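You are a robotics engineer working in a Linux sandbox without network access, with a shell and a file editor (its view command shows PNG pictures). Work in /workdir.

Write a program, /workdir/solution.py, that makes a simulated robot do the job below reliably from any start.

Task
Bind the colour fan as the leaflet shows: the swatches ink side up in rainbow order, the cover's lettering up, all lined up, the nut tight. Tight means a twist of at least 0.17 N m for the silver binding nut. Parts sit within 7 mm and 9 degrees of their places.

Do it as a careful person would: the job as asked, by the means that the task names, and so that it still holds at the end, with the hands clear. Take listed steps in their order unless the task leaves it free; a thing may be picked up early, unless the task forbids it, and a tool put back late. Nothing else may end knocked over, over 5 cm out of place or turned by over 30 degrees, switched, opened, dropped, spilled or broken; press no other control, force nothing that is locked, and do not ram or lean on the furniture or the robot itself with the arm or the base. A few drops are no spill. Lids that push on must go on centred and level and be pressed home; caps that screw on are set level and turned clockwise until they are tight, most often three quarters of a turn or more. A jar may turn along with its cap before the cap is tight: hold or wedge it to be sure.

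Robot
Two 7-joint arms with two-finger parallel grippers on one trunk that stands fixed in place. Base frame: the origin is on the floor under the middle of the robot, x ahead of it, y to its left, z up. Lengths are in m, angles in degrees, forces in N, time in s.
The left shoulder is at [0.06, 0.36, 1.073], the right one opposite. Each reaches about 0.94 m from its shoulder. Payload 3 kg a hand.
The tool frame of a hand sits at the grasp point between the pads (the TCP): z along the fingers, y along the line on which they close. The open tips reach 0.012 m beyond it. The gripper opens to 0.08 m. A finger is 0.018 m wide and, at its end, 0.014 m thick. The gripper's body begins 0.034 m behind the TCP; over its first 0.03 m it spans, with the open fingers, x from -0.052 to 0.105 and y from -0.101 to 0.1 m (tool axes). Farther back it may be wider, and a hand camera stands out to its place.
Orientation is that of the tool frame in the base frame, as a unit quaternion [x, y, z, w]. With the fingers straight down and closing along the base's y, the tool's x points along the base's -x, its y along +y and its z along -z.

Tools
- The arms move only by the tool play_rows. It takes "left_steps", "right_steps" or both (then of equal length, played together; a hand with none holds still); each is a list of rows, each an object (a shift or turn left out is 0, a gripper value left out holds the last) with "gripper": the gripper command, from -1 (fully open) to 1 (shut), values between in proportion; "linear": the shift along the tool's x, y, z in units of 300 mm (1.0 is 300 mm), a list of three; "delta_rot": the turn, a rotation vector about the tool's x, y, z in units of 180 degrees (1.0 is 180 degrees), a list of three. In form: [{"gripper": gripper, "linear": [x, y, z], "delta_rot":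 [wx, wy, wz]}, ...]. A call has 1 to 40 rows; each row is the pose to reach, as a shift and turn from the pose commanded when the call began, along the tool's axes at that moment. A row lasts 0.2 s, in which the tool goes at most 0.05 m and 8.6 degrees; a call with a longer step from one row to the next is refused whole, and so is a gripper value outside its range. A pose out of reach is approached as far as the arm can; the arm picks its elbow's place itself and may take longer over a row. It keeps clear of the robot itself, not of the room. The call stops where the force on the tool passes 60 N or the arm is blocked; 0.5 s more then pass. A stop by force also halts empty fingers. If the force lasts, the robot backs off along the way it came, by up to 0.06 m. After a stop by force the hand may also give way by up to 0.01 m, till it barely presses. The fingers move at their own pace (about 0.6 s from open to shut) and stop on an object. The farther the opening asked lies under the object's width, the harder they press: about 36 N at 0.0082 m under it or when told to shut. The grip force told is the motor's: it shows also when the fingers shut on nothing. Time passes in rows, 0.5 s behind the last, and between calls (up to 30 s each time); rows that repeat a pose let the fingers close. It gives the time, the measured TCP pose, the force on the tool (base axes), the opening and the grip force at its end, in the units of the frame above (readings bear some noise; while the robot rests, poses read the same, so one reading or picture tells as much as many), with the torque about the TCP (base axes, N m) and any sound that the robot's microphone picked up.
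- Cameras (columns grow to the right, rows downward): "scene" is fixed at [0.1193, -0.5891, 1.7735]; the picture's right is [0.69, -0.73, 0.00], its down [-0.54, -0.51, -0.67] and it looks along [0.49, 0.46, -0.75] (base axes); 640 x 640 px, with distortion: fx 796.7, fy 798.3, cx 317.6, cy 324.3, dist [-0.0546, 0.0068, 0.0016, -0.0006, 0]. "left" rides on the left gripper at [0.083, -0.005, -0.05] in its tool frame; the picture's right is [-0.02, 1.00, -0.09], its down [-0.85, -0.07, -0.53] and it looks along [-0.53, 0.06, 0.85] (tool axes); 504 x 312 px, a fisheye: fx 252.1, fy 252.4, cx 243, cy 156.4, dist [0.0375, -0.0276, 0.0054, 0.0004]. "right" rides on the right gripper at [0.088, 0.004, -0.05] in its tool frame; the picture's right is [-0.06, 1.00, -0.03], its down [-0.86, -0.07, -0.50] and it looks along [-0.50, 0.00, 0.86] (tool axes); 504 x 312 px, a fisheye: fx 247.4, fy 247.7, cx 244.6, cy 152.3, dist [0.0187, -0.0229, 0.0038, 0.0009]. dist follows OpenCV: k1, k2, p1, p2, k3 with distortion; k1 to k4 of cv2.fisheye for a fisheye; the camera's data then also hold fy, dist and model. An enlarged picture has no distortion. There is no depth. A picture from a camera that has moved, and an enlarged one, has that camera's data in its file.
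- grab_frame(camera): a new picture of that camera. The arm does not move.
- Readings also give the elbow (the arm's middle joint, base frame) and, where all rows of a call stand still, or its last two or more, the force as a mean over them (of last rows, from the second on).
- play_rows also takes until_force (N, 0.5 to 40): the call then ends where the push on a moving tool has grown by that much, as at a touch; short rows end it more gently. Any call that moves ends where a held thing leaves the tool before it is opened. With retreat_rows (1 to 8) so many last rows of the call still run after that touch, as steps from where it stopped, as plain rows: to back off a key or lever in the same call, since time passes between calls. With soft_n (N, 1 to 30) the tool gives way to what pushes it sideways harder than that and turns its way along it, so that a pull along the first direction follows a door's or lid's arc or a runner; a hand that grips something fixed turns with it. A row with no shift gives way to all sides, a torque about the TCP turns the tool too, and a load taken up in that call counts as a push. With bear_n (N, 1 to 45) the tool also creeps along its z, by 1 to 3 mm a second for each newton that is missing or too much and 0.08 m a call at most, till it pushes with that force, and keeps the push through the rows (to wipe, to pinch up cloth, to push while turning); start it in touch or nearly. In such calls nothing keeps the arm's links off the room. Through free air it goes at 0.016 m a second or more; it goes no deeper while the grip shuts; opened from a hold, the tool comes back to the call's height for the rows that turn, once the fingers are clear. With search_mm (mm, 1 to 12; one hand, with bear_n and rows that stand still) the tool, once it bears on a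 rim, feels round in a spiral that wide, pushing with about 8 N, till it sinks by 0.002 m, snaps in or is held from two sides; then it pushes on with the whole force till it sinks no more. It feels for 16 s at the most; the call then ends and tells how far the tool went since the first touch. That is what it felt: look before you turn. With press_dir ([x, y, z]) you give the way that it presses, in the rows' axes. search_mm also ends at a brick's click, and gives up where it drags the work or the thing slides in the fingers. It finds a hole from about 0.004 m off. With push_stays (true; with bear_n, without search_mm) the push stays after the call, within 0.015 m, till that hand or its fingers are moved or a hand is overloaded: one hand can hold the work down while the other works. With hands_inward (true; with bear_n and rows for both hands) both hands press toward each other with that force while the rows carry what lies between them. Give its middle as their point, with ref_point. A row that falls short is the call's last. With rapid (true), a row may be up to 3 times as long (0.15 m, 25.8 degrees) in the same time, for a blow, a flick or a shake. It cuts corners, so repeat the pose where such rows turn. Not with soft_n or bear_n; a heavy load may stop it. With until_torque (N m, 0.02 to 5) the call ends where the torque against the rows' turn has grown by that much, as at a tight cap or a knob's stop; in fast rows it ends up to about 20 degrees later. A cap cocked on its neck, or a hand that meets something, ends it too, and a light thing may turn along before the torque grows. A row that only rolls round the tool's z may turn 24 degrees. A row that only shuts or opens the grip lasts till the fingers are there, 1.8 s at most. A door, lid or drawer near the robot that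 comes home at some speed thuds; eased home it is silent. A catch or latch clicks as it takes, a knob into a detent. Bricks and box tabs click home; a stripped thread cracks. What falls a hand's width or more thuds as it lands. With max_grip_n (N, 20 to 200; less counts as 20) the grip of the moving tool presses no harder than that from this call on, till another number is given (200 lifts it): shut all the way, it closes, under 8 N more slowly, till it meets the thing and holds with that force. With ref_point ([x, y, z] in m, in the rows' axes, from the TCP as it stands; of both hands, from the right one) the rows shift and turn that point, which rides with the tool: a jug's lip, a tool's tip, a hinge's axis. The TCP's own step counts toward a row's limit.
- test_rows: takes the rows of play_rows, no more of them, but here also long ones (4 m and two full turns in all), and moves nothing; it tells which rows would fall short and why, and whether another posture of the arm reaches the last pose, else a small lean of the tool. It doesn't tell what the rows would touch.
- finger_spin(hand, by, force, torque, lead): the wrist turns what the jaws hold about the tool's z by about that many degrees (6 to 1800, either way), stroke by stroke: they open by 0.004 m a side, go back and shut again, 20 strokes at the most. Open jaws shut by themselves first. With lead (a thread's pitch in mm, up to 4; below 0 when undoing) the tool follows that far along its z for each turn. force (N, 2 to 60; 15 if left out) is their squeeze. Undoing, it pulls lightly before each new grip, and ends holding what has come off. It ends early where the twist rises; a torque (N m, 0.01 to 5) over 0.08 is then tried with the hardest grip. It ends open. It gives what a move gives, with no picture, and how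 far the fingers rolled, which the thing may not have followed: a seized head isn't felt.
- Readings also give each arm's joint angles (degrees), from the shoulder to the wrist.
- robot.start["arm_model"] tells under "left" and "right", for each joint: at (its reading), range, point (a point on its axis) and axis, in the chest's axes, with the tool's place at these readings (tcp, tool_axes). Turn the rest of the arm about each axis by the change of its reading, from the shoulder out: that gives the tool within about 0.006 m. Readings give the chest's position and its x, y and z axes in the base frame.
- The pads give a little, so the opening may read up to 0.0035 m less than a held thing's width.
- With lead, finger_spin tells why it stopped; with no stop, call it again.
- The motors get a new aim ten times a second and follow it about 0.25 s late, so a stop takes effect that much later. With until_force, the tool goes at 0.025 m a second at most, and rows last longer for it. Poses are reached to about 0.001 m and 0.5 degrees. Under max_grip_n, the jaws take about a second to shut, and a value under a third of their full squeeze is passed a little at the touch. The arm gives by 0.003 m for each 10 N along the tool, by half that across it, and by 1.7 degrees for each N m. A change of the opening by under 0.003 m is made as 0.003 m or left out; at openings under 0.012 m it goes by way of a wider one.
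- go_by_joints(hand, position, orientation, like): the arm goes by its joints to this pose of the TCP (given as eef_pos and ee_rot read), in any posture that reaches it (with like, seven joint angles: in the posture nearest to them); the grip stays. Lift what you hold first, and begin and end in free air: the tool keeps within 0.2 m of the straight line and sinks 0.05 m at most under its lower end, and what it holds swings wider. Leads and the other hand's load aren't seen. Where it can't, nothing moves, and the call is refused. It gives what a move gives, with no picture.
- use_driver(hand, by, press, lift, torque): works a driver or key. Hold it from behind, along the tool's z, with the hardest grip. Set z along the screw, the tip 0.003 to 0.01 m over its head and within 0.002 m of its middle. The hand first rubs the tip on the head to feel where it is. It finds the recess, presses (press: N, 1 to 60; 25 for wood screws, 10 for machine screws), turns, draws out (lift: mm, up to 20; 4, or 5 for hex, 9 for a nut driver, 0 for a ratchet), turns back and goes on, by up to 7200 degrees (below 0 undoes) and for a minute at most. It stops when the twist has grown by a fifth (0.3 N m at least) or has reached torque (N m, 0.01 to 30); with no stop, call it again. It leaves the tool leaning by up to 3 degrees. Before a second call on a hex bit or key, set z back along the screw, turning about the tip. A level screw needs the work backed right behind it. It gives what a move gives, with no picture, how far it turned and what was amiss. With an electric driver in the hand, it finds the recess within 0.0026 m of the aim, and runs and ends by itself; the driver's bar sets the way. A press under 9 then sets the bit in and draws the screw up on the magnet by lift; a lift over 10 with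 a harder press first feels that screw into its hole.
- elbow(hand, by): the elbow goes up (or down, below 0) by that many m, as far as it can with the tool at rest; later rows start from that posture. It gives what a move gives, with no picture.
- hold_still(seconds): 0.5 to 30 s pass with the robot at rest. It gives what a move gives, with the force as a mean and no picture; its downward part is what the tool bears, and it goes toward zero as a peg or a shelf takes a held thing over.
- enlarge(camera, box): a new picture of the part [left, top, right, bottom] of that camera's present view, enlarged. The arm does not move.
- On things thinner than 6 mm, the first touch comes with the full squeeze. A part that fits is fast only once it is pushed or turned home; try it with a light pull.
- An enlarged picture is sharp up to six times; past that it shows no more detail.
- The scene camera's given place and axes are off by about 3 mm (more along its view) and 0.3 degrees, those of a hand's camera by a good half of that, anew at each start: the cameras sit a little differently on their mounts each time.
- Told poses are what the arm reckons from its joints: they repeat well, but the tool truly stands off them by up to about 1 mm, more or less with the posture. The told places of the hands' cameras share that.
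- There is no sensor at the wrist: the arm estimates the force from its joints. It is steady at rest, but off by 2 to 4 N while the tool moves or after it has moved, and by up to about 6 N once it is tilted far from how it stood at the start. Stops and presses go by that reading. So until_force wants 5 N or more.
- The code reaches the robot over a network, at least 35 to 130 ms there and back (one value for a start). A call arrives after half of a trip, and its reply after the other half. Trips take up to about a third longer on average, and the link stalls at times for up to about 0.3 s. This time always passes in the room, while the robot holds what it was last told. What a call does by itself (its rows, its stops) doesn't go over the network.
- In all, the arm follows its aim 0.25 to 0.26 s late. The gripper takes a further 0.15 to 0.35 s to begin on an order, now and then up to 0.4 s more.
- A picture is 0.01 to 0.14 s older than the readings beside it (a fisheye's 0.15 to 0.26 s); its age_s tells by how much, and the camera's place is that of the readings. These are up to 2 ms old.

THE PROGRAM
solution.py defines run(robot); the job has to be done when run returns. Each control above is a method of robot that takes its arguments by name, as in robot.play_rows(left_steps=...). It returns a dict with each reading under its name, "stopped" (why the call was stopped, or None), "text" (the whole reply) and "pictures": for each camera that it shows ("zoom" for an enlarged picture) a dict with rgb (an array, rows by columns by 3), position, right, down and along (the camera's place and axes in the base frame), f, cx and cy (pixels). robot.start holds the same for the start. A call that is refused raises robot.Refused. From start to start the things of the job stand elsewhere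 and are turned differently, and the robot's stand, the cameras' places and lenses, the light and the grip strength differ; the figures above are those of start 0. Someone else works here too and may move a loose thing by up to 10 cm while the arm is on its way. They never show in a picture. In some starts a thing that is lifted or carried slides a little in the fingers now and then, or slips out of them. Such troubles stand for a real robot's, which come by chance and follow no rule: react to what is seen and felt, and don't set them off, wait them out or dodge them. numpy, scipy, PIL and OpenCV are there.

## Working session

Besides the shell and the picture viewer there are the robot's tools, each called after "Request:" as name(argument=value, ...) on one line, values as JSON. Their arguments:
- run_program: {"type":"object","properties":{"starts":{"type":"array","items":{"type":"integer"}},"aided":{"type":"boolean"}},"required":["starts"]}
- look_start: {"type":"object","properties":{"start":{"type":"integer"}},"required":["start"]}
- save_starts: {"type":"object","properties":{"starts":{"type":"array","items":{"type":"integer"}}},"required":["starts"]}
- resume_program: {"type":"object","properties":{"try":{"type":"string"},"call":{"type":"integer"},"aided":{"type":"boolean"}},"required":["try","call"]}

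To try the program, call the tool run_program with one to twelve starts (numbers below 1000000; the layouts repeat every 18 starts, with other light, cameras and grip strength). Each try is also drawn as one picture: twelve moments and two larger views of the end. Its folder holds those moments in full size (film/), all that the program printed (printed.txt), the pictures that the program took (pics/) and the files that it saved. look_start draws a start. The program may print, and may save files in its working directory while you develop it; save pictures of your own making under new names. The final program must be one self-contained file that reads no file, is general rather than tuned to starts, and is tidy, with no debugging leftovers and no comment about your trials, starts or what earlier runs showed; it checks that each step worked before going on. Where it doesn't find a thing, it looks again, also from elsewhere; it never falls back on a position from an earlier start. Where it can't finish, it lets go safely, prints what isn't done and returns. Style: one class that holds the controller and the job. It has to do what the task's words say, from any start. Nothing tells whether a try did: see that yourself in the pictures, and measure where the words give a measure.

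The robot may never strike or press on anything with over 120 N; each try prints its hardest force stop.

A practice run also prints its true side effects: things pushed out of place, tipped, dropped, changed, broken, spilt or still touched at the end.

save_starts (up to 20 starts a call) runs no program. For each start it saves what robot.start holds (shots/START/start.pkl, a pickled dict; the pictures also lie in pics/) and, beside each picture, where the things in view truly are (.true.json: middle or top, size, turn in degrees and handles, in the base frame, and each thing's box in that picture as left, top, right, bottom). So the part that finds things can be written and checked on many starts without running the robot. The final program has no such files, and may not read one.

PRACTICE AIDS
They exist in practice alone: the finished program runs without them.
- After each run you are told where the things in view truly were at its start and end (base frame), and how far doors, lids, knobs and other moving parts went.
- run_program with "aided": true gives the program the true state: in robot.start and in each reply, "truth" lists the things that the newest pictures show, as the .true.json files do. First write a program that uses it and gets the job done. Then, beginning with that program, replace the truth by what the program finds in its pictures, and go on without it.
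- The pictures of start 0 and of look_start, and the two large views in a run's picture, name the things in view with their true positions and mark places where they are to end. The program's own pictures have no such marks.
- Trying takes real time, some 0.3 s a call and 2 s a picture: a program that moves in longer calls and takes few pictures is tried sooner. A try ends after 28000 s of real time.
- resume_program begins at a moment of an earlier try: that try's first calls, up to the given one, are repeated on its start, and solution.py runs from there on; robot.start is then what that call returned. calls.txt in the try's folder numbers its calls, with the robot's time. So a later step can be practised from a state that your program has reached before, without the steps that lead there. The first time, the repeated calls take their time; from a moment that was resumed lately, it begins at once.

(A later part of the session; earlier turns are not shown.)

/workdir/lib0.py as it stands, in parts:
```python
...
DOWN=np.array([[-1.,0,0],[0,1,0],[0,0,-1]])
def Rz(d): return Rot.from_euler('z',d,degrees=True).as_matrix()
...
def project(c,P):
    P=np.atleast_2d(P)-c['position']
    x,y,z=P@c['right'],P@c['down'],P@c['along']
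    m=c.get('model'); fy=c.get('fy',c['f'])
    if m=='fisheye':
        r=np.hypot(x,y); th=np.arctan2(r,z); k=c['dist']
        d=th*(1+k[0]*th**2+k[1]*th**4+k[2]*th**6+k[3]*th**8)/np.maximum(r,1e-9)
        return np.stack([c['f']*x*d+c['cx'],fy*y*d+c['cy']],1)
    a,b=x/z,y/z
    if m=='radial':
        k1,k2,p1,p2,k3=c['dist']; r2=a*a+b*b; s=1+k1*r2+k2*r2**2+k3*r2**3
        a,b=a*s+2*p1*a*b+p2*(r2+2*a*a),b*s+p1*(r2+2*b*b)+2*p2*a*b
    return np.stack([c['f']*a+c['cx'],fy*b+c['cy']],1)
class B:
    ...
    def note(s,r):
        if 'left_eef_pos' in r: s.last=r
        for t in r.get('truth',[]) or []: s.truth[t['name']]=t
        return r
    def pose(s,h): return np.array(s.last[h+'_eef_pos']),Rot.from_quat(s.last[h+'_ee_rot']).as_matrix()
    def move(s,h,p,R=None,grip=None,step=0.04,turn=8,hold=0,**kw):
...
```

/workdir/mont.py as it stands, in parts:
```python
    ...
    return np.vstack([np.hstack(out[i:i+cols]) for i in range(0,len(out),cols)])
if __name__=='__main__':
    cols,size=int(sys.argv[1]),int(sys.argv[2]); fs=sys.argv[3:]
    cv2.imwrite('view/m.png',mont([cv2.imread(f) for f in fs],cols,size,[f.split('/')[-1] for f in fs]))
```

Request:
run_program(starts=[0,20], aided=true)

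```text
start 0: the program ran to its end; ended at 47 s after 51 calls; force stops 0; side effects: none; picture: runs/006_start0/film.png
truly, at the start (base frame, m): fan back cover middle [0.602, -0.249, 0.761], turned 33.0 degrees; purple swatch middle [0.76, -0.17, 0.753], turned -4.0 degrees; blue swatch middle [0.731, -0.387, 0.753], turned 177.0 degrees; teal swatch middle [0.747, -0.247, 0.753], turned 177.0 degrees; green swatch middle [0.751, 0.374, 0.753], turned -164.0 degrees; yellow swatch middle [0.74, 0.298, 0.753], turned -3.0 degrees; orange swatch middle [0.734, 0.154, 0.753], turned -11.0 degrees; red swatch middle [0.737, -0.312, 0.753], turned 170.0 degrees; fan front cover middle [0.739, 0.225, 0.753], turned -1.0 degrees; silver binding nut middle [0.721, 0.056, 0.747], turned -83.0 degrees; drying rack middle [0.747, 0.262, 0.744], turned -93.0 degrees
truly, at the end (base frame, m): fan back cover middle [0.602, -0.249, 0.761], turned 33.0 degrees; purple swatch middle [0.76, -0.17, 0.753], turned -4.0 degrees; blue swatch middle [0.731, -0.387, 0.753], turned 177.0 degrees; teal swatch middle [0.747, -0.247, 0.753], turned 177.0 degrees; green swatch middle [0.751, 0.374, 0.753], turned -164.0 degrees; yellow swatch middle [0.74, 0.298, 0.753], turned -3.0 degrees; orange swatch middle [0.734, 0.154, 0.753], turned -11.0 degrees; red swatch middle [0.737, -0.312, 0.753], turned 170.0 degrees; fan front cover middle [0.739, 0.225, 0.753], turned -1.0 degrees; silver binding nut middle [0.721, 0.056, 0.747], turned -83.0 degrees; drying rack middle [0.747, 0.262, 0.744], turned -93.0 degrees; drying rack middle [0.749, -0.279, 0.744], turned -96.0 degrees; colour fan leaflet middle [0.988, -0.092, 0.881], turned -103.0 degrees
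  -0.3 -0.3] rot [0.   0.11 0.34] [0.2, -0.1, -1.3] 19.7
 d [0.  0.5 0. ] e [-0.1  0.7 -0.2] rot [-0.11  0.    0.23] [1.2, -1.3, 0.0] 20.5
 d [0.  0.5 0. ] e [-0.1  0.2 -0.2] rot [-0.11  0.    0.23] [1.2, -1.3, -0.1] 21.2
 d [0.  0.5 0. ] e [-0.2 -0.3 -0.2] rot [-0.11  0.    0.23] [1.2, -1.3, 0.0] 22.1
 d [0.  0.5 0. ] e [-0.2  0.6 -0.1] rot [-0.11  0.    0.23] [1.0, -1.9, -0.5] 22.8
 d [ 0.  -0.5  0. ] e [-0.3 -0.6  0.1] rot [-0.11  0.11  0.34] [0.8, -1.0, 0.2] 23.6
 d [ 0.  -0.5  0. ] e [-0.3  0.   0. ] rot [0.   0.11 0.23] [0.8, -1.1, 0.4] 24.4
 d [ 0.  -0.5  0. ] e [-0.2  0.5  0. ] rot [-0.11  0.    0.23] [0.9, -1.0, 0.3] 25.1
 d [ 0.  -0.5  0. ] e [-0.2 -0.2 -0.1] rot [-0.11  0.    0.34] [0.5, -0.3, 0.7] 25.9
 d [ 0.  0. -1.] e [-0.2 -0.3 -0.4] rot [0.   0.11 0.23] [1.0, -1.8, -0.1] 26.7
 d [ 0.  0. -1.] e [-0.1 -0.5 -0.4] rot [0.   0.11 0.23] [0.1, -1.3, 0.7] 27.5
 d [ 0.  0. -1.] e [-0.3 -0.2 -0.3] rot [0.   0.11 0.23] [0.9, -0.8, 0.7] 28.2
 d [ 0.  0. -1.] e [-0.3 -0.  -0.3] rot [0.   0.11 0.23] [1.4, -1.2, 1.5] 29.0
 d [0. 0. 2.] e [-0.2 -0.2 -0.3] rot [-0.11  0.    0.23] [0.5, -0.8, -0.2] 29.8
 d [0. 0. 2.] e [-0.1 -0.1 -0.2] rot [-0.11  0.    0.23] [1.2, -1.1, -1.2] 30.6
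 d [0. 0. 2.] e [-0.1 -0.1 -0.4] rot [-0.11  0.    0.23] [0.4, -1.4, -1.0] 31.4
 d [ 0.  0. -2.] e [-0.5 -0.  -0.3] rot [0.   0.11 0.23] [1.6, -1.2, 0.0] 32.1
 d [ 0.  0. -2.] e [-0.2 -0.3 -0.7] rot [0.   0.11 0.23] [1.4, -1.4, 0.8] 32.9
 d [ 0.  0. -2.] e [-0.4 -0.3 -0.9] rot [0.   0.11 0.23] [0.9, -1.8, 1.3] 33.7
 d [ 0.  0. 30.] e [-0.5  0.5 -0.9] rot [-0.11  0.    0.23] [1.0, -1.1, -0.6] 34.5
 d [ 30. 100.   0.] e [-0.4 -0.3 -0.5] rot [-0.23  0.11  0.  ] [0.2, -1.0, -0.5] 35.6
 d [ -30. -100.    0.] e [-0.4  0.4 -1.1] rot [0.11 0.   0.23] [0.7, -0.7, 0.2] 36.8
 d [  0.   0. -20.] e [ 0.2  0.  -0.2] rot [0.   0.11 0.11] [-0.2, -1.7, 0.7] 37.8
 d [ 0.  0. -5.] e [0.1 0.2 0. ] rot [0.   0.   0.11] [-0.1, -0.3, -0.2] 39.0
 d [ 0.  0. -5.] e [0.1 0.2 0. ] rot [0.   0.11 0.11] [0.7, 0.4, 1.1] 40.1
 d [ 0.  0. 30.] e [ 0.2  0.4 -0.7] rot [0.   0.11 0.11] [0.4, -1.1, -0.6] 40.9
 d [ 30. 100.   0.] e [-0.5 -0.7 -0.5] rot [-0.23  0.11  0.  ] [0.5, -1.3, 0.7] 42.1
 d [ -30. -100.    0.] e [-0.1  0.7 -0.7] rot [0.11 0.   0.23] [1.2, -0.6, -0.7] 43.2
 d [  0.   0. -20.] e [-0.3  0.3 -0.1] rot [0.   0.   0.11] [0.8, -1.9, 0.8] 44.2
 d [ 0.  0. -5.] e [-0.3  0.5  0. ] rot [0.   0.   0.11] [-0.4, -0.1, 0.4] 45.4
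 d [ 0.  0. -5.] e [-0.3  0.3  0.3] rot [0.   0.11 0.11] [0.8, -1.4, 0.8] 46.6

start 20: the program ran to its end; ended at 47 s after 51 calls; force stops 0; side effects: none; picture: runs/006_start20/film.png
truly, at the start (base frame, m): fan back cover middle [0.808, -0.012, 0.767], turned -63.0 degrees; purple swatch middle [0.777, -0.39, 0.76], turned 23.0 degrees; blue swatch middle [0.762, -0.323, 0.76], turned -173.0 degrees; teal swatch middle [0.817, 0.273, 0.76], turned 11.0 degrees; green swatch middle [0.728, -0.182, 0.76], turned -175.0 degrees; yellow swatch middle [0.827, 0.135, 0.76], turned -179.0 degrees; orange swatch middle [0.74, -0.257, 0.76], turned 14.0 degrees; red swatch middle [0.818, 0.348, 0.76], turned 175.0 degrees; fan front cover middle [0.824, 0.204, 0.761], turned -167.0 degrees; silver binding nut middle [0.705, -0.019, 0.753], turned -38.0 degrees; drying rack middle [0.754, -0.289, 0.752], turned -76.0 degrees; drying rack middle [0.826, 0.241, 0.752], turned -85.0 degrees
truly, at the end (base frame, m): fan back cover middle [0.808, -0.012, 0.767], turned -63.0 degrees; purple swatch middle [0.777, -0.39, 0.76], turned 23.0 degrees; blue swatch middle [0.762, -0.323, 0.76], turned -173.0 degrees; teal swatch middle [0.817, 0.273, 0.76], turned 11.0 degrees; green swatch middle [0.728, -0.182, 0.76], turned -175.0 degrees; yellow swatch middle [0.827, 0.135, 0.76], turned -179.0 degrees; orange swatch middle [0.74, -0.257, 0.76], turned 14.0 degrees; red swatch middle [0.818, 0.348, 0.76], turned 175.0 degrees; fan front cover middle [0.824, 0.204, 0.761], turned -167.0 degrees; silver binding nut middle [0.705, -0.019, 0.753], turned -38.0 degrees; drying rack middle [0.826, 0.241, 0.752], turned -85.0 degrees; drying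 rack middle [0.754, -0.289, 0.752], turned -76.0 degrees; colour fan leaflet middle [1.037, -0.049, 0.872], turned -92.0 degrees
, 0.9] 19.7
 d [0.  0.5 0. ] e [ 0.  -0.7  0.1] rot [ 0.   -0.11  0.  ] [-0.4, 0.6, 0.9] 20.5
 d [0.  0.5 0. ] e [-0.3 -0.4  0.1] rot [ 0.   -0.11  0.  ] [-0.4, 0.1, 0.6] 21.3
 d [0.  0.5 0. ] e [ 0.5 -0.3  0.3] rot [ 0.   -0.11  0.  ] [-0.8, 0.4, 0.8] 22.2
 d [0.  0.5 0. ] e [0.  0.  0.2] rot [ 0.   -0.11  0.  ] [-0.1, -0.2, 0.6] 23.0
 d [ 0.  -0.5  0. ] e [ 0.5 -0.4  0.4] rot [ 0.   -0.11  0.  ] [-0.5, -0.1, 0.2] 23.8
 d [ 0.  -0.5  0. ] e [-0.4 -0.5  0. ] rot [ 0.   -0.11  0.  ] [0.5, 0.5, 0.2] 24.5
 d [ 0.  -0.5  0. ] e [ 0.  -0.6  0.2] rot [ 0.   -0.11  0.  ] [0.2, 1.2, 0.0] 25.3
 d [ 0.  -0.5  0. ] e [ 0.  -0.1  0.1] rot [ 0.   -0.11  0.  ] [0.3, 1.2, -0.2] 26.1
 d [ 0.  0. -1.] e [ 0.2 -0.1 -0.1] rot [ 0.   -0.11  0.  ] [0.2, 1.0, 0.0] 26.9
 d [ 0.  0. -1.] e [ 0.1 -0.4  0. ] rot [ 0.   -0.11  0.  ] [0.5, 1.1, 0.6] 27.6
 d [ 0.  0. -1.] e [ 0.1 -0.2  0.1] rot [ 0.   -0.11  0.  ] [0.5, 1.1, 0.6] 28.4
 d [ 0.  0. -1.] e [-0.1 -0.   0. ] rot [ 0.   -0.11  0.  ] [0.4, 0.9, 0.8] 29.2
 d [0. 0. 2.] e [ 0.  -0.4  0.4] rot [ 0.   -0.23  0.  ] [-0.5, 0.8, -0.9] 29.9
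 d [0. 0. 2.] e [-0.1 -0.2  0.7] rot [ 0.   -0.23  0.  ] [-0.9, 0.2, -1.3] 30.7
 d [0. 0. 2.] e [0.  0.  0.4] rot [ 0.   -0.23  0.  ] [-1.0, 0.6, -1.6] 31.5
 d [ 0.  0. -2.] e [ 0.1 -0.1 -0.1] rot [ 0.   -0.11  0.  ] [-0.9, 0.7, -0.4] 32.2
 d [ 0.  0. -2.] e [-0.2  0.2  0. ] rot [ 0.   -0.11  0.  ] [-0.7, 0.2, 0.2] 33.0
 d [ 0.  0. -2.] e [ 0.  -0.1  0.8] rot [ 0.   -0.11  0.  ] [-0.8, 0.5, 0.4] 33.8
 d [ 0.  0. 30.] e [-0.1  0.1  0.1] rot [-0.11 -0.23  0.  ] [-0.6, 0.4, -0.2] 34.7
 d [ 30. 100.   0.] e [-0.6 -0.7  0.4] rot [-0.11 -0.11 -0.11] [-0.9, -1.2, -0.4] 35.9
 d [ -30. -100.    0.] e [ 0.5 -0.1  0.5] rot [ 0.11 -0.23  0.  ] [0.3, 0.9, -0.3] 37.0
 d [  0.   0. -20.] e [ 0.3 -0.3  0.4] rot [ 0.   -0.23  0.  ] [-1.0, 0.1, 0.6] 38.0
 d [ 0.  0. -5.] e [ 0.3 -0.2  0.3] rot [ 0.   -0.11  0.  ] [-0.8, -0.3, 0.5] 39.2
 d [ 0.  0. -5.] e [ 0.1 -0.1  0. ] rot [ 0.   -0.11  0.  ] [-0.8, -0.1, 0.5] 40.4
 d [ 0.  0. 30.] e [-0.7 -0.4  0. ] rot [ 0.   -0.11  0.  ] [-0.2, -0.6, -0.1] 41.1
 d [ 30. 100.   0.] e [-0.2 -0.8 -0.2] rot [-0.11 -0.11 -0.11] [-0.7, -1.0, -0.1] 42.3
 d [ -30. -100.    0.] e [ 0.2 -0.1 -0.2] rot [ 0.11 -0.23  0.  ] [0.7, 0.4, -0.5] 43.5
 d [  0.   0. -20.] e [-0.2 -0.2  0.4] rot [ 0.   -0.23  0.  ] [-0.4, 0.2, 0.3] 44.4
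 d [ 0.  0. -5.] e [-0.3 -0.1  0.1] rot [ 0.   -0.11  0.  ] [0.8, 0.2, 1.3] 45.6
 d [ 0.  0. -5.] e [-0.3 -0.1  0.5] rot [ 0.   -0.11  0.  ] [0.9, 0.0, 1.6] 46.8
```

```bash
cd /workdir; sed 's/^        print(.move.*$/        pass/' lib0.py > solution.py; cat >> solution.py <<'E'
def run(robot):
    b=B(robot)
    D={'survey':[],'close':[],'truth':[]}
    def keep(r):
        D['truth']+=r.get('truth',[]); return b.note(r)
    for h,s in (('left',1),('right',-1)):
        b.move(h,[0.58,0.42*s,1.0],DOWN)
    for h,s in (('left',1),('right',-1)):
        for y in (0.42,0.25,0.08):
            b.move(h,[0.58,y*s,1.0],DOWN,hold=1)
            D['survey'].append((h,b.pose(h),keep(robot.grab_frame(camera=h))['pictures'][h]))
        T=sorted([t for n,t in b.truth.items() if n not in('drying rack','colour fan leaflet') and t['centre'][1]*s>0],key=lambda t:abs(t['centre'][1]))
        for t in T:
            c=np.array(t['centre']); p=c+[-0.01,0,0]; p[2]=t['foot_top_z'][0]+0.085
            sh=np.array([0.06,0.36*s]); d=np.linalg.norm(p[:2]-sh)
            if d>0.78: p[:2]=sh+(p[:2]-sh)*0.78/d
            b.move(h,p,DOWN,hold=1)
            D['close'].append((h,b.pose(h),keep(robot.enlarge(camera=h,box=[94,0,394,300]))['pictures']['zoom'],t['name']))
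            if 'back' in t['name'] or 'nut' in t['name']:
                for yaw in (-70*s,):
                    b.move(h,p+[-0.02,0,0.01],Rz(yaw)@DOWN,hold=1)
                    D['close'].append((h,b.pose(h),keep(robot.enlarge(camera=h,box=[94,0,394,300]))['pictures']['zoom'],t['name']))
        b.move(h,[0.5,0.5*s,1.0],DOWN)
    D['scene']=keep(robot.grab_frame(camera='scene'))['pictures']['scene']
    pickle.dump(D,open('data.pkl','wb'))
E
```

```text
(no output)
```

Request:
run_program(starts=[108,109,110,111,112,113,114,115,116], aided=true)

```text
start 108: the program ran to its end; ended at 45 s after 41 calls; force stops 0; side effects: none; picture: runs/007_start108/film.png
truly, at the start (base frame, m): fan back cover middle [0.602, -0.249, 0.761], turned 33.0 degrees; purple swatch middle [0.76, -0.17, 0.753], turned -4.0 degrees; blue swatch middle [0.731, -0.387, 0.753], turned 177.0 degrees; teal swatch middle [0.747, -0.247, 0.753], turned 177.0 degrees; green swatch middle [0.751, 0.374, 0.753], turned -164.0 degrees; yellow swatch middle [0.74, 0.298, 0.753], turned -3.0 degrees; orange swatch middle [0.734, 0.154, 0.753], turned -11.0 degrees; red swatch middle [0.737, -0.312, 0.753], turned 170.0 degrees; fan front cover middle [0.739, 0.225, 0.753], turned -1.0 degrees; silver binding nut middle [0.721, 0.056, 0.747], turned -83.0 degrees; drying rack middle [0.747, 0.262, 0.744], turned -93.0 degrees; drying rack middle [0.749, -0.279, 0.744], turned -96.0 degrees
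truly, at the end (base frame, m): fan back cover middle [0.602, -0.249, 0.761], turned 33.0 degrees; purple swatch middle [0.76, -0.17, 0.753], turned -4.0 degrees; blue swatch middle [0.731, -0.387, 0.753], turned 177.0 degrees; teal swatch middle [0.747, -0.247, 0.753], turned 177.0 degrees; green swatch middle [0.751, 0.374, 0.753], turned -164.0 degrees; yellow swatch middle [0.74, 0.298, 0.753], turned -3.0 degrees; orange swatch middle [0.734, 0.154, 0.753], turned -11.0 degrees; red swatch middle [0.737, -0.312, 0.753], turned 170.0 degrees; fan front cover middle [0.739, 0.225, 0.753], turned -1.0 degrees; silver binding nut middle [0.721, 0.056, 0.747], turned -83.0 degrees; drying rack middle [0.749, -0.279, 0.744], turned -96.0 degrees; drying rack middle [0.747, 0.262, 0.744], turned -93.0 degrees

start 109: the program ran to its end; ended at 42 s after 41 calls; force stops 0; side effects: none; picture: runs/007_start109/film.png
truly, at the start (base frame, m): fan back cover middle [0.598, -0.113, 0.754], turned -64.0 degrees; purple swatch middle [0.715, -0.125, 0.746], turned -21.0 degrees; blue swatch middle [0.596, 0.393, 0.746], turned 19.0 degrees; teal swatch middle [0.663, 0.2, 0.733], turned 19.0 degrees; green swatch middle [0.731, -0.189, 0.746], turned -1.0 degrees; yellow swatch middle [0.618, 0.33, 0.746], turned 19.0 degrees; orange swatch middle [0.729, -0.256, 0.746], turned -1.0 degrees; red swatch middle [0.641, 0.267, 0.746], turned 20.0 degrees; fan front cover middle [0.732, -0.041, 0.747], turned -13.0 degrees; silver binding nut middle [0.611, -0.322, 0.74], turned -1.0 degrees; drying rack middle [0.602, 0.349, 0.738], turned -89.0 degrees; drying rack middle [0.716, -0.137, 0.738], turned -103.0 degrees; colour fan leaflet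 middle [0.916, -0.074, 0.867], turned -88.0 degrees
truly, at the end (base frame, m): fan back cover middle [0.598, -0.113, 0.754], turned -64.0 degrees; purple swatch middle [0.715, -0.125, 0.746], turned -21.0 degrees; blue swatch middle [0.596, 0.393, 0.746], turned 19.0 degrees; teal swatch middle [0.663, 0.2, 0.733], turned 19.0 degrees; green swatch middle [0.731, -0.189, 0.746], turned -1.0 degrees; yellow swatch middle [0.618, 0.33, 0.746], turned 19.0 degrees; orange swatch middle [0.729, -0.256, 0.746], turned -1.0 degrees; red swatch middle [0.641, 0.267, 0.746], turned 20.0 degrees; fan front cover middle [0.732, -0.041, 0.747], turned -13.0 degrees; silver binding nut middle [0.611, -0.322, 0.74], turned -1.0 degrees; drying rack middle [0.602, 0.349, 0.738], turned -89.0 degrees

start 110: the program ran to its end; ended at 43 s after 41 calls; force stops 0; side effects: none; picture: runs/007_start110/film.png
truly, at the start (base frame, m): fan back cover middle [0.808, -0.012, 0.767], turned -63.0 degrees; purple swatch middle [0.777, -0.39, 0.76], turned 23.0 degrees; blue swatch middle [0.762, -0.323, 0.76], turned -173.0 degrees; teal swatch middle [0.817, 0.273, 0.76], turned 11.0 degrees; green swatch middle [0.728, -0.182, 0.76], turned -175.0 degrees; yellow swatch middle [0.827, 0.135, 0.76], turned -179.0 degrees; orange swatch middle [0.74, -0.257, 0.76], turned 14.0 degrees; red swatch middle [0.818, 0.348, 0.76], turned 175.0 degrees; fan front cover middle [0.824, 0.204, 0.761], turned -167.0 degrees; silver binding nut middle [0.705, -0.019, 0.753], turned -38.0 degrees; drying rack middle [0.826, 0.241, 0.752], turned -85.0 degrees; drying rack middle [0.754, -0.289, 0.752], turned -76.0 degrees
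truly, at the end (base frame, m): fan back cover middle [0.808, -0.012, 0.767], turned -63.0 degrees; purple swatch middle [0.777, -0.39, 0.76], turned 23.0 degrees; blue swatch middle [0.762, -0.323, 0.76], turned -173.0 degrees; teal swatch middle [0.817, 0.273, 0.76], turned 11.0 degrees; green swatch middle [0.728, -0.182, 0.76], turned -175.0 degrees; yellow swatch middle [0.827, 0.135, 0.76], turned -179.0 degrees; orange swatch middle [0.74, -0.257, 0.76], turned 14.0 degrees; red swatch middle [0.818, 0.348, 0.76], turned 175.0 degrees; fan front cover middle [0.824, 0.204, 0.761], turned -167.0 degrees; silver binding nut middle [0.705, -0.019, 0.753], turned -38.0 degrees; drying rack middle [0.754, -0.289, 0.752], turned -76.0 degrees

start 111: the program ran to its end; ended at 41 s after 41 calls; force stops 0; side effects: none; picture: runs/007_start111/film.png
truly, at the start (base frame, m): fan back cover middle [0.865, 0.008, 0.761], turned 69.0 degrees; purple swatch middle [0.73, 0.226, 0.756], turned -176.0 degrees; blue swatch middle [0.737, 0.155, 0.756], turned 18.0 degrees; teal swatch middle [0.742, 0.073, 0.756], turned -139.0 degrees; green swatch middle [0.724, 0.298, 0.756], turned -1.0 degrees; yellow swatch middle [0.664, -0.179, 0.756], turned -171.0 degrees; orange swatch middle [0.694, -0.398, 0.756], turned -173.0 degrees; red swatch middle [0.687, -0.323, 0.756], turned -2.0 degrees; fan front cover middle [0.681, -0.25, 0.757], turned -178.0 degrees; silver binding nut middle [0.739, -0.049, 0.748], turned -25.0 degrees; drying rack middle [0.686, -0.288, 0.748], turned -82.0 degrees; drying rack middle [0.74, 0.189, 0.748], turned -86.0 degrees
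truly, at the end (base frame, m): fan back cover middle [0.865, 0.008, 0.761], turned 69.0 degrees; purple swatch middle [0.73, 0.226, 0.756], turned -176.0 degrees; blue swatch middle [0.737, 0.155, 0.756], turned 18.0 degrees; teal swatch middle [0.742, 0.073, 0.756], turned -139.0 degrees; green swatch middle [0.724, 0.298, 0.756], turned -1.0 degrees; yellow swatch middle [0.664, -0.179, 0.756], turned -171.0 degrees; orange swatch middle [0.694, -0.398, 0.756], turned -173.0 degrees; red swatch middle [0.687, -0.323, 0.756], turned -2.0 degrees; fan front cover middle [0.681, -0.25, 0.757], turned -178.0 degrees; silver binding nut middle [0.791, 0.006, 0.748], turned -25.0 degrees; drying rack middle [0.686, -0.288, 0.748], turned -82.0 degrees

start 112: the program ran to its end; ended at 44 s after 41 calls; force stops 0; side effects: none; picture: runs/007_start112/film.png
truly, at the start (base frame, m): fan back cover middle [0.625, 0.208, 0.766], turned -126.0 degrees; purple swatch middle [0.787, -0.162, 0.759], turned -21.0 degrees; blue swatch middle [0.821, 0.35, 0.756], turned -14.0 degrees; teal swatch middle [0.771, 0.16, 0.744], turned -14.0 degrees; green swatch middle [0.788, -0.221, 0.759], turned -11.0 degrees; yellow swatch middle [0.805, 0.287, 0.759], turned -14.0 degrees; orange swatch middle [0.775, -0.286, 0.753], turned -7.0 degrees; red swatch middle [0.789, 0.224, 0.759], turned -14.0 degrees; fan front cover middle [0.813, -0.094, 0.759], turned -11.0 degrees; silver binding nut middle [0.698, 0.08, 0.752], turned -172.0 degrees; drying rack middle [0.775, 0.319, 0.75], turned -92.0 degrees; drying rack middle [0.782, -0.146, 0.75], turned -98.0 degrees
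truly, at the end (base frame, m): fan back cover middle [0.625, 0.208, 0.766], turned -126.0 degrees; purple swatch middle [0.787, -0.162, 0.759], turned -21.0 degrees; blue swatch middle [0.821, 0.35, 0.756], turned -14.0 degrees; teal swatch middle [0.771, 0.16, 0.744], turned -14.0 degrees; green swatch middle [0.788, -0.221, 0.759], turned -11.0 degrees; yellow swatch middle [0.805, 0.287, 0.759], turned -14.0 degrees; orange swatch middle [0.775, -0.286, 0.753], turned -7.0 degrees; red swatch middle [0.789, 0.224, 0.759], turned -14.0 degrees; fan front cover middle [0.813, -0.094, 0.759], turned -11.0 degrees; silver binding nut middle [0.698, 0.08, 0.752], turned -172.0 degrees; drying rack middle [0.775, 0.319, 0.75], turned -92.0 degrees

start 113: the program ran to its end; ended at 45 s after 41 calls; force stops 0; side effects: none; picture: runs/007_start113/film.png
truly, at the start (base frame, m): fan back cover middle [0.602, -0.078, 0.757], turned -84.0 degrees; purple swatch middle [0.698, 0.205, 0.75], turned -3.0 degrees; blue swatch middle [0.628, -0.308, 0.75], turned -3.0 degrees; teal swatch middle [0.7, 0.132, 0.75], turned 5.0 degrees; green swatch middle [0.696, 0.275, 0.75], turned -5.0 degrees; yellow swatch middle [0.634, -0.238, 0.75], turned -9.0 degrees; orange swatch middle [0.625, -0.379, 0.75], turned 13.0 degrees; red swatch middle [0.703, 0.07, 0.75], turned 10.0 degrees; fan front cover middle [0.625, -0.45, 0.75], turned 5.0 degrees; silver binding nut middle [0.812, -0.331, 0.743], turned 121.0 degrees; drying rack middle [0.635, -0.345, 0.741], turned -93.0 degrees
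truly, at the end (base frame, m): fan back cover middle [0.602, -0.078, 0.757], turned -84.0 degrees; purple swatch middle [0.698, 0.205, 0.75], turned -3.0 degrees; blue swatch middle [0.628, -0.308, 0.75], turned -3.0 degrees; teal swatch middle [0.7, 0.132, 0.75], turned 5.0 degrees; green swatch middle [0.696, 0.275, 0.75], turned -5.0 degrees; yellow swatch middle [0.634, -0.238, 0.75], turned -9.0 degrees; orange swatch middle [0.625, -0.379, 0.75], turned 13.0 degrees; red swatch middle [0.703, 0.07, 0.75], turned 10.0 degrees; fan front cover middle [0.625, -0.45, 0.75], turned 5.0 degrees; silver binding nut middle [0.812, -0.331, 0.743], turned 121.0 degrees; drying rack middle [0.635, -0.345, 0.741], turned -93.0 degrees

start 114: the program ran to its end; ended at 44 s after 41 calls; force stops 0; side effects: none; picture: runs/007_start114/film.png
truly, at the start (base frame, m): fan back cover middle [0.72, -0.151, 0.758], turned -36.0 degrees; purple swatch middle [0.679, -0.307, 0.752], turned -22.0 degrees; blue swatch middle [0.774, 0.216, 0.747], turned 12.0 degrees; teal swatch middle [0.826, 0.031, 0.752], turned 18.0 degrees; green swatch middle [0.655, -0.367, 0.752], turned -22.0 degrees; yellow swatch middle [0.788, 0.152, 0.752], turned 12.0 degrees; orange swatch middle [0.63, -0.428, 0.752], turned -22.0 degrees; red swatch middle [0.802, 0.088, 0.752], turned 12.0 degrees; fan front cover middle [0.704, -0.244, 0.746], turned -22.0 degrees; silver binding nut middle [0.793, -0.339, 0.744], turned -82.0 degrees; drying rack middle [0.784, 0.11, 0.742], turned -50.0 degrees; drying rack middle [0.661, -0.383, 0.742], turned -112.0 degrees
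truly, at the end (base frame, m): fan back cover middle [0.72, -0.151, 0.758], turned -36.0 degrees; purple swatch middle [0.679, -0.307, 0.752], turned -22.0 degrees; blue swatch middle [0.774, 0.216, 0.747], turned 12.0 degrees; teal swatch middle [0.826, 0.031, 0.752], turned 18.0 degrees; green swatch middle [0.655, -0.367, 0.752], turned -22.0 degrees; yellow swatch middle [0.788, 0.152, 0.752], turned 12.0 degrees; orange swatch middle [0.63, -0.428, 0.752], turned -22.0 degrees; red swatch middle [0.802, 0.088, 0.752], turned 12.0 degrees; fan front cover middle [0.704, -0.244, 0.746], turned -22.0 degrees; silver binding nut middle [0.793, -0.339, 0.744], turned -82.0 degrees; drying rack middle [0.661, -0.383, 0.742], turned -112.0 degrees

start 115: the program ran to its end; ended at 41 s after 41 calls; force stops 0; side effects: none; picture: runs/007_start115/film.png
truly, at the start (base frame, m): fan back cover middle [0.766, 0.079, 0.756], turned 83.0 degrees; purple swatch middle [0.698, -0.171, 0.747], turned 15.0 degrees; blue swatch middle [0.685, 0.293, 0.741], turned -12.0 degrees; teal swatch middle [0.643, 0.098, 0.747], turned -12.0 degrees; green swatch middle [0.715, -0.236, 0.747], turned 15.0 degrees; yellow swatch middle [0.67, 0.228, 0.745], turned -13.0 degrees; orange swatch middle [0.716, -0.289, 0.747], turned 8.0 degrees; red swatch middle [0.657, 0.163, 0.747], turned -12.0 degrees; fan front cover middle [0.671, -0.113, 0.748], turned 13.0 degrees; silver binding nut middle [0.844, -0.067, 0.741], turned -168.0 degrees; drying rack middle [0.635, 0.184, 0.739], turned -70.0 degrees; drying rack middle [0.687, -0.204, 0.739], turned -63.0 degrees
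truly, at the end (base frame, m): fan back cover middle [0.766, 0.079, 0.756], turned 83.0 degrees; purple swatch middle [0.698, -0.171, 0.747], turned 15.0 degrees; blue swatch middle [0.685, 0.293, 0.741], turned -12.0 degrees; teal swatch middle [0.643, 0.098, 0.747], turned -12.0 degrees; green swatch middle [0.715, -0.236, 0.747], turned 15.0 degrees; yellow swatch middle [0.67, 0.228, 0.745], turned -13.0 degrees; orange swatch middle [0.716, -0.289, 0.747], turned 8.0 degrees; red swatch middle [0.657, 0.163, 0.747], turned -12.0 degrees; fan front cover middle [0.671, -0.113, 0.748], turned 13.0 degrees; silver binding nut middle [0.844, -0.067, 0.741], turned -168.0 degrees; drying rack middle [0.635, 0.184, 0.739], turned -70.0 degrees; drying rack middle [0.687, -0.204, 0.739], turned -63.0 degrees

start 116: the program ran to its end; ended at 44 s after 41 calls; force stops 0; side effects: none; picture: runs/007_start116/film.png
truly, at the start (base frame, m): fan back cover middle [0.635, 0.196, 0.76], turned -35.0 degrees; purple swatch middle [0.802, 0.298, 0.755], turned 168.0 degrees; blue swatch middle [0.763, 0.153, 0.755], turned 157.0 degrees; teal swatch middle [0.825, 0.369, 0.755], turned 165.0 degrees; green swatch middle [0.83, -0.269, 0.755], turned -168.0 degrees; yellow swatch middle [0.783, -0.042, 0.755], turned -171.0 degrees; orange swatch middle [0.815, -0.196, 0.755], turned 16.0 degrees; red swatch middle [0.779, 0.218, 0.755], turned -11.0 degrees; fan front cover middle [0.803, -0.123, 0.755], turned 172.0 degrees; silver binding nut middle [0.64, -0.315, 0.747], turned 98.0 degrees; drying rack middle [0.797, 0.258, 0.746], turned -106.0 degrees; drying rack middle [0.813, -0.155, 0.746], turned -79.0 degrees
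truly, at the end (base frame, m): fan back cover middle [0.635, 0.196, 0.76], turned -35.0 degrees; purple swatch middle [0.802, 0.298, 0.755], turned 168.0 degrees; blue swatch middle [0.763, 0.153, 0.755], turned 157.0 degrees; teal swatch middle [0.825, 0.369, 0.755], turned 165.0 degrees; green swatch middle [0.83, -0.269, 0.755], turned -168.0 degrees; yellow swatch middle [0.783, -0.042, 0.755], turned -171.0 degrees; orange swatch middle [0.815, -0.196, 0.755], turned 16.0 degrees; red swatch middle [0.779, 0.218, 0.755], turned -11.0 degrees; fan front cover middle [0.803, -0.123, 0.755], turned 172.0 degrees; silver binding nut middle [0.64, -0.315, 0.747], turned 98.0 degrees
```

Request:
run_program(starts=[117,118,119,120,121,122,123,124,125], aided=true)

```text
start 117: the program ran to its end; ended at 44 s after 41 calls; force stops 0; side effects: none; picture: runs/008_start117/film.png
truly, at the start (base frame, m): fan back cover middle [0.684, 0.27, 0.772], turned -75.0 degrees; purple swatch middle [0.828, 0.167, 0.764], turned 2.0 degrees; blue swatch middle [0.825, 0.312, 0.764], turned 1.0 degrees; teal swatch middle [0.829, 0.105, 0.764], turned 1.0 degrees; green swatch middle [0.778, -0.246, 0.764], turned -1.0 degrees; yellow swatch middle [0.813, 0.224, 0.764], turned -5.0 degrees; orange swatch middle [0.788, -0.385, 0.759], turned 0.0 degrees; red swatch middle [0.803, -0.296, 0.764], turned -3.0 degrees; fan front cover middle [0.785, -0.177, 0.763], turned 1.0 degrees; silver binding nut middle [0.724, 0.059, 0.758], turned -61.0 degrees; drying rack middle [0.839, -0.31, 0.755], turned -71.0 degrees; drying rack middle [0.835, 0.178, 0.755], turned -100.0 degrees
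truly, at the end (base frame, m): fan back cover middle [0.684, 0.27, 0.772], turned -75.0 degrees; purple swatch middle [0.828, 0.167, 0.764], turned 2.0 degrees; blue swatch middle [0.825, 0.312, 0.764], turned 1.0 degrees; teal swatch middle [0.829, 0.105, 0.764], turned 1.0 degrees; green swatch middle [0.778, -0.246, 0.764], turned -1.0 degrees; yellow swatch middle [0.813, 0.224, 0.764], turned -5.0 degrees; orange swatch middle [0.788, -0.385, 0.759], turned 0.0 degrees; red swatch middle [0.803, -0.296, 0.764], turned -3.0 degrees; fan front cover middle [0.785, -0.177, 0.763], turned 1.0 degrees; silver binding nut middle [0.724, 0.059, 0.758], turned -61.0 degrees

start 118: the program ran to its end; ended at 42 s after 41 calls; force stops 0; side effects: none; picture: runs/008_start118/film.png
truly, at the start (base frame, m): fan back cover middle [0.748, 0.009, 0.767], turned -31.0 degrees; purple swatch middle [0.803, 0.201, 0.76], turned 156.0 degrees; blue swatch middle [0.767, -0.162, 0.76], turned 163.0 degrees; teal swatch middle [0.881, 0.413, 0.76], turned 171.0 degrees; green swatch middle [0.855, 0.349, 0.76], turned 157.0 degrees; yellow swatch middle [0.767, -0.23, 0.76], turned 170.0 degrees; orange swatch middle [0.754, -0.378, 0.76], turned -11.0 degrees; red swatch middle [0.763, -0.306, 0.76], turned 180.0 degrees; fan front cover middle [0.832, 0.273, 0.761], turned 170.0 degrees; silver binding nut middle [0.772, 0.129, 0.754], turned -36.0 degrees; drying rack middle [0.77, -0.272, 0.752], turned -94.0 degrees
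truly, at the end (base frame, m): fan back cover middle [0.748, 0.009, 0.767], turned -31.0 degrees; purple swatch middle [0.803, 0.201, 0.76], turned 156.0 degrees; blue swatch middle [0.767, -0.162, 0.76], turned 163.0 degrees; teal swatch middle [0.881, 0.413, 0.76], turned 171.0 degrees; green swatch middle [0.855, 0.349, 0.76], turned 157.0 degrees; yellow swatch middle [0.767, -0.23, 0.76], turned 170.0 degrees; orange swatch middle [0.754, -0.378, 0.76], turned -11.0 degrees; red swatch middle [0.763, -0.306, 0.76], turned 180.0 degrees; fan front cover middle [0.832, 0.273, 0.761], turned 170.0 degrees; silver binding nut middle [0.772, 0.129, 0.754], turned -36.0 degrees; drying rack middle [0.77, -0.272, 0.752], turned -94.0 degrees

start 119: the program ran to its end; ended at 48 s after 45 calls; force stops 0; side effects: none; picture: runs/008_start119/film.png
truly, at the start (base frame, m): fan back cover middle [0.625, 0.059, 0.771], turned -93.0 degrees; purple swatch middle [0.732, -0.076, 0.761], turned 4.0 degrees; blue swatch middle [0.811, 0.377, 0.759], turned -19.0 degrees; teal swatch middle [0.746, 0.182, 0.761], turned -19.0 degrees; green swatch middle [0.738, -0.144, 0.76], turned 4.0 degrees; yellow swatch middle [0.79, 0.312, 0.763], turned -18.0 degrees; orange swatch middle [0.743, -0.213, 0.759], turned 4.0 degrees; red swatch middle [0.768, 0.247, 0.763], turned -18.0 degrees; fan front cover middle [0.727, -0.004, 0.76], turned 5.0 degrees; silver binding nut middle [0.821, 0.099, 0.757], turned 134.0 degrees; drying rack middle [0.768, 0.296, 0.754], turned -77.0 degrees; drying rack middle [0.791, -0.139, 0.754], turned -80.0 degrees
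truly, at the end (base frame, m): fan back cover middle [0.626, -0.014, 0.771], turned -93.0 degrees; purple swatch middle [0.732, -0.076, 0.761], turned 4.0 degrees; blue swatch middle [0.811, 0.377, 0.759], turned -19.0 degrees; teal swatch middle [0.746, 0.182, 0.761], turned -19.0 degrees; green swatch middle [0.738, -0.144, 0.76], turned 4.0 degrees; yellow swatch middle [0.79, 0.312, 0.763], turned -18.0 degrees; orange swatch middle [0.743, -0.213, 0.759], turned 4.0 degrees; red swatch middle [0.768, 0.247, 0.763], turned -18.0 degrees; fan front cover middle [0.727, -0.004, 0.76], turned 5.0 degrees; silver binding nut middle [0.821, 0.099, 0.757], turned 134.0 degrees; drying rack middle [0.768, 0.296, 0.754], turned -77.0 degrees

start 120: the program ran to its end; ended at 43 s after 41 calls; force stops 0; side effects: none; picture: runs/008_start120/film.png
truly, at the start (base frame, m): fan back cover middle [0.633, -0.168, 0.759], turned 50.0 degrees; purple swatch middle [0.78, -0.211, 0.754], turned 15.0 degrees; blue swatch middle [0.655, 0.196, 0.754], turned -1.0 degrees; teal swatch middle [0.662, 0.269, 0.754], turned -176.0 degrees; green swatch middle [0.665, 0.343, 0.754], turned 1.0 degrees; yellow swatch middle [0.777, -0.275, 0.754], turned 7.0 degrees; orange swatch middle [0.769, -0.132, 0.754], turned 7.0 degrees; red swatch middle [0.774, -0.062, 0.754], turned 0.0 degrees; fan front cover middle [0.648, 0.126, 0.754], turned 10.0 degrees; silver binding nut middle [0.711, 0.061, 0.746], turned -147.0 degrees; drying rack middle [0.659, 0.233, 0.745], turned -97.0 degrees; drying rack middle [0.778, -0.17, 0.745], turned -87.0 degrees
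truly, at the end (base frame, m): fan back cover middle [0.633, -0.168, 0.759], turned 50.0 degrees; purple swatch middle [0.78, -0.211, 0.754], turned 15.0 degrees; blue swatch middle [0.655, 0.196, 0.754], turned -1.0 degrees; teal swatch middle [0.662, 0.269, 0.754], turned -176.0 degrees; green swatch middle [0.665, 0.343, 0.754], turned 1.0 degrees; yellow swatch middle [0.777, -0.275, 0.754], turned 7.0 degrees; orange swatch middle [0.769, -0.132, 0.754], turned 7.0 degrees; red swatch middle [0.774, -0.062, 0.754], turned 0.0 degrees; fan front cover middle [0.648, 0.126, 0.754], turned 10.0 degrees; silver binding nut middle [0.711, 0.061, 0.746], turned -147.0 degrees; drying rack middle [0.659, 0.233, 0.745], turned -97.0 degrees

start 121: the program ran to its end; ended at 45 s after 41 calls; force stops 0; side effects: none; picture: runs/008_start121/film.png
truly, at the start (base frame, m): fan back cover middle [0.755, 0.019, 0.757], turned 41.0 degrees; purple swatch middle [0.778, 0.286, 0.751], turned -15.0 degrees; blue swatch middle [0.803, 0.439, 0.751], turned 173.0 degrees; teal swatch middle [0.773, -0.186, 0.751], turned 145.0 degrees; green swatch middle [0.806, -0.118, 0.751], turned 135.0 degrees; yellow swatch middle [0.736, -0.246, 0.751], turned 142.0 degrees; orange swatch middle [0.701, -0.322, 0.751], turned 171.0 degrees; red swatch middle [0.768, 0.208, 0.751], turned -172.0 degrees; fan front cover middle [0.789, 0.358, 0.752], turned 146.0 degrees; silver binding nut middle [0.672, 0.211, 0.744], turned -13.0 degrees; drying rack middle [0.757, -0.22, 0.743], turned -118.0 degrees; drying rack middle [0.791, 0.322, 0.743], turned -99.0 degrees
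truly, at the end (base frame, m): fan back cover middle [0.755, 0.019, 0.757], turned 41.0 degrees; purple swatch middle [0.778, 0.286, 0.751], turned -15.0 degrees; blue swatch middle [0.803, 0.439, 0.751], turned 173.0 degrees; teal swatch middle [0.773, -0.186, 0.751], turned 145.0 degrees; green swatch middle [0.806, -0.118, 0.751], turned 135.0 degrees; yellow swatch middle [0.736, -0.246, 0.751], turned 142.0 degrees; orange swatch middle [0.701, -0.322, 0.751], turned 171.0 degrees; red swatch middle [0.768, 0.208, 0.751], turned -172.0 degrees; fan front cover middle [0.789, 0.358, 0.752], turned 146.0 degrees; silver binding nut middle [0.672, 0.211, 0.744], turned -13.0 degrees; drying rack middle [0.791, 0.322, 0.743], turned -99.0 degrees

start 122: the program ran to its end; ended at 44 s after 41 calls; force stops 0; side effects: none; picture: runs/008_start122/film.png
truly, at the start (base frame, m): fan back cover middle [0.729, 0.197, 0.754], turned -160.0 degrees; purple swatch middle [0.81, -0.093, 0.746], turned 5.0 degrees; blue swatch middle [0.73, 0.537, 0.732], turned 13.0 degrees; teal swatch middle [0.771, 0.318, 0.746], turned 18.0 degrees; green swatch middle [0.816, -0.165, 0.742], turned 4.0 degrees; yellow swatch middle [0.746, 0.467, 0.741], turned 13.0 degrees; orange swatch middle [0.821, -0.236, 0.732], turned 5.0 degrees; red swatch middle [0.761, 0.397, 0.746], turned 13.0 degrees; fan front cover middle [0.804, -0.022, 0.747], turned 5.0 degrees; silver binding nut middle [0.617, 0.393, 0.74], turned 94.0 degrees
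truly, at the end (base frame, m): fan back cover middle [0.729, 0.197, 0.754], turned -160.0 degrees; purple swatch middle [0.81, -0.093, 0.746], turned 5.0 degrees; blue swatch middle [0.73, 0.537, 0.732], turned 13.0 degrees; teal swatch middle [0.771, 0.318, 0.746], turned 18.0 degrees; green swatch middle [0.816, -0.165, 0.742], turned 4.0 degrees; yellow swatch middle [0.746, 0.467, 0.741], turned 13.0 degrees; orange swatch middle [0.821, -0.236, 0.732], turned 5.0 degrees; red swatch middle [0.761, 0.397, 0.746], turned 13.0 degrees; fan front cover middle [0.804, -0.022, 0.747], turned 5.0 degrees; silver binding nut middle [0.617, 0.393, 0.74], turned 94.0 degrees; drying rack middle [0.811, 0.443, 0.738], turned -106.0 degrees

start 123: the program ran to its end; ended at 47 s after 41 calls; force stops 0; side effects: none; picture: runs/008_start123/film.png
truly, at the start (base frame, m): fan back cover middle [0.682, 0.282, 0.765], turned -84.0 degrees; purple swatch middle [0.791, -0.034, 0.756], turned -3.0 degrees; blue swatch middle [0.82, 0.395, 0.756], turned 7.0 degrees; teal swatch middle [0.84, 0.198, 0.75], turned 18.0 degrees; green swatch middle [0.788, -0.104, 0.756], turned -3.0 degrees; yellow swatch middle [0.823, 0.314, 0.756], turned 6.0 degrees; orange swatch middle [0.784, -0.173, 0.756], turned -3.0 degrees; red swatch middle [0.837, 0.257, 0.753], turned 6.0 degrees; fan front cover middle [0.794, 0.035, 0.756], turned -3.0 degrees; silver binding nut middle [0.874, 0.102, 0.751], turned -68.0 degrees; drying rack middle [0.769, -0.076, 0.748], turned -84.0 degrees
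truly, at the end (base frame, m): fan back cover middle [0.682, 0.282, 0.765], turned -84.0 degrees; purple swatch middle [0.791, -0.034, 0.756], turned -3.0 degrees; blue swatch middle [0.82, 0.395, 0.756], turned 7.0 degrees; teal swatch middle [0.84, 0.198, 0.75], turned 18.0 degrees; green swatch middle [0.788, -0.104, 0.756], turned -3.0 degrees; yellow swatch middle [0.823, 0.314, 0.756], turned 6.0 degrees; orange swatch middle [0.784, -0.173, 0.756], turned -3.0 degrees; red swatch middle [0.837, 0.257, 0.753], turned 6.0 degrees; fan front cover middle [0.794, 0.035, 0.756], turned -3.0 degrees; silver binding nut middle [0.874, 0.102, 0.751], turned -68.0 degrees

start 124: the program ran to its end; ended at 41 s after 41 calls; force stops 0; side effects: none; picture: runs/008_start124/film.png
truly, at the start (base frame, m): fan back cover middle [0.77, -0.087, 0.767], turned 62.0 degrees; purple swatch middle [0.766, 0.201, 0.759], turned 13.0 degrees; blue swatch middle [0.76, 0.272, 0.754], turned 11.0 degrees; teal swatch middle [0.805, 0.064, 0.757], turned 11.0 degrees; green swatch middle [0.78, 0.114, 0.759], turned 12.0 degrees; yellow swatch middle [0.713, -0.315, 0.759], turned 32.0 degrees; orange swatch middle [0.782, -0.437, 0.759], turned 25.0 degrees; red swatch middle [0.767, -0.361, 0.759], turned 14.0 degrees; fan front cover middle [0.69, -0.242, 0.746], turned 27.0 degrees; silver binding nut middle [0.615, -0.063, 0.754], turned -150.0 degrees; drying rack middle [0.788, 0.145, 0.751], turned -43.0 degrees; drying rack middle [0.773, -0.386, 0.751], turned -61.0 degrees
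truly, at the end (base frame, m): fan back cover middle [0.77, -0.087, 0.767], turned 62.0 degrees; purple swatch middle [0.766, 0.201, 0.759], turned 13.0 degrees; blue swatch middle [0.76, 0.272, 0.754], turned 11.0 degrees; teal swatch middle [0.805, 0.064, 0.757], turned 11.0 degrees; green swatch middle [0.78, 0.114, 0.759], turned 12.0 degrees; yellow swatch middle [0.713, -0.315, 0.759], turned 32.0 degrees; orange swatch middle [0.782, -0.437, 0.759], turned 25.0 degrees; red swatch middle [0.767, -0.361, 0.759], turned 14.0 degrees; fan front cover middle [0.69, -0.242, 0.746], turned 27.0 degrees; silver binding nut middle [0.615, -0.063, 0.754], turned -150.0 degrees; drying rack middle [0.773, -0.386, 0.751], turned -61.0 degrees

start 125: the program ran to its end; ended at 46 s after 41 calls; force stops 0; side effects: none; picture: runs/008_start125/film.png
truly, at the start (base frame, m): fan back cover middle [0.732, -0.067, 0.767], turned -99.0 degrees; purple swatch middle [0.836, -0.27, 0.762], turned 10.0 degrees; blue swatch middle [0.829, -0.411, 0.762], turned -171.0 degrees; teal swatch middle [0.829, 0.143, 0.762], turned -166.0 degrees; green swatch middle [0.822, 0.217, 0.762], turned -178.0 degrees; yellow swatch middle [0.834, -0.344, 0.762], turned -170.0 degrees; orange swatch middle [0.821, 0.287, 0.762], turned 20.0 degrees; red swatch middle [0.848, -0.19, 0.762], turned 2.0 degrees; fan front cover middle [0.839, 0.063, 0.763], turned -173.0 degrees; silver binding nut middle [0.674, -0.292, 0.754], turned -125.0 degrees; drying rack middle [0.834, 0.179, 0.754], turned -85.0 degrees; drying rack middle [0.841, -0.303, 0.754], turned -92.0 degrees
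truly, at the end (base frame, m): fan back cover middle [0.732, -0.067, 0.767], turned -99.0 degrees; purple swatch middle [0.836, -0.27, 0.762], turned 10.0 degrees; blue swatch middle [0.829, -0.411, 0.762], turned -171.0 degrees; teal swatch middle [0.829, 0.143, 0.762], turned -166.0 degrees; green swatch middle [0.822, 0.217, 0.762], turned -178.0 degrees; yellow swatch middle [0.834, -0.344, 0.762], turned -170.0 degrees; orange swatch middle [0.821, 0.287, 0.762], turned 20.0 degrees; red swatch middle [0.848, -0.19, 0.762], turned 2.0 degrees; fan front cover middle [0.839, 0.063, 0.763], turned -173.0 degrees; silver binding nut middle [0.674, -0.292, 0.754], turned -125.0 degrees
```

```bash
cd /workdir; mkdir -p data; for d in runs/007_* runs/008_*; do s=${d##*start}; cp $d/data.pkl data/$s.pkl; done
cat > t_ortho.py <<'E'
import pickle,numpy as np,cv2,sys
from lib0 import project
def load(s):
    D=pickle.load(open(f'data/{s}.pkl','rb')); T={}
    for t in D['truth']: T.setdefault(t['name'],t)
    D['T']=T; return D
def ortho(c,z,res=0.002):
    xs=np.arange(1.1,0.44,-res); ys=np.arange(0.65,-0.6,-res)
    X,Y=np.meshgrid(xs,ys,indexing='ij')
    uv=project(c,np.stack([X.ravel(),Y.ravel(),np.full(X.size,z)],1)).reshape(X.shape+(2,)).astype(np.float32)
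    im=cv2.remap(c['rgb'],uv[...,0],uv[...,1],cv2.INTER_LINEAR)
    return im,np.abs(Y-c['position'][1])
if __name__=='__main__':
    ims=[]
    for s in map(int,sys.argv[1:]):
        D=load(s); z=D['T']['fan back cover']['foot_top_z'][0]
        o=[ortho(c,z+0.0) for h,p,c in D['survey']]
        k=np.argmin([w for _,w in o],0); im=np.take_along_axis(np.array([i for i,_ in o]),k[None,...,None],0)[0][:,:,::-1].copy()
        cv2.putText(im,str(s),(5,20),0,0.7,(0,255,255),2)
        for x in (0.6,0.7,0.8,0.9): cv2.line(im,(0,int((1.1-x)/0.002)),(15,int((1.1-x)/0.002)),(0,0,255))
        ims.append(im)
    cv2.imwrite('view/m.png',np.vstack([np.hstack(ims[i:i+3]) for i in range(0,len(ims),3)]))
E
python3 t_ortho.py $(seq 108 125)
```

```text
(no output)
```

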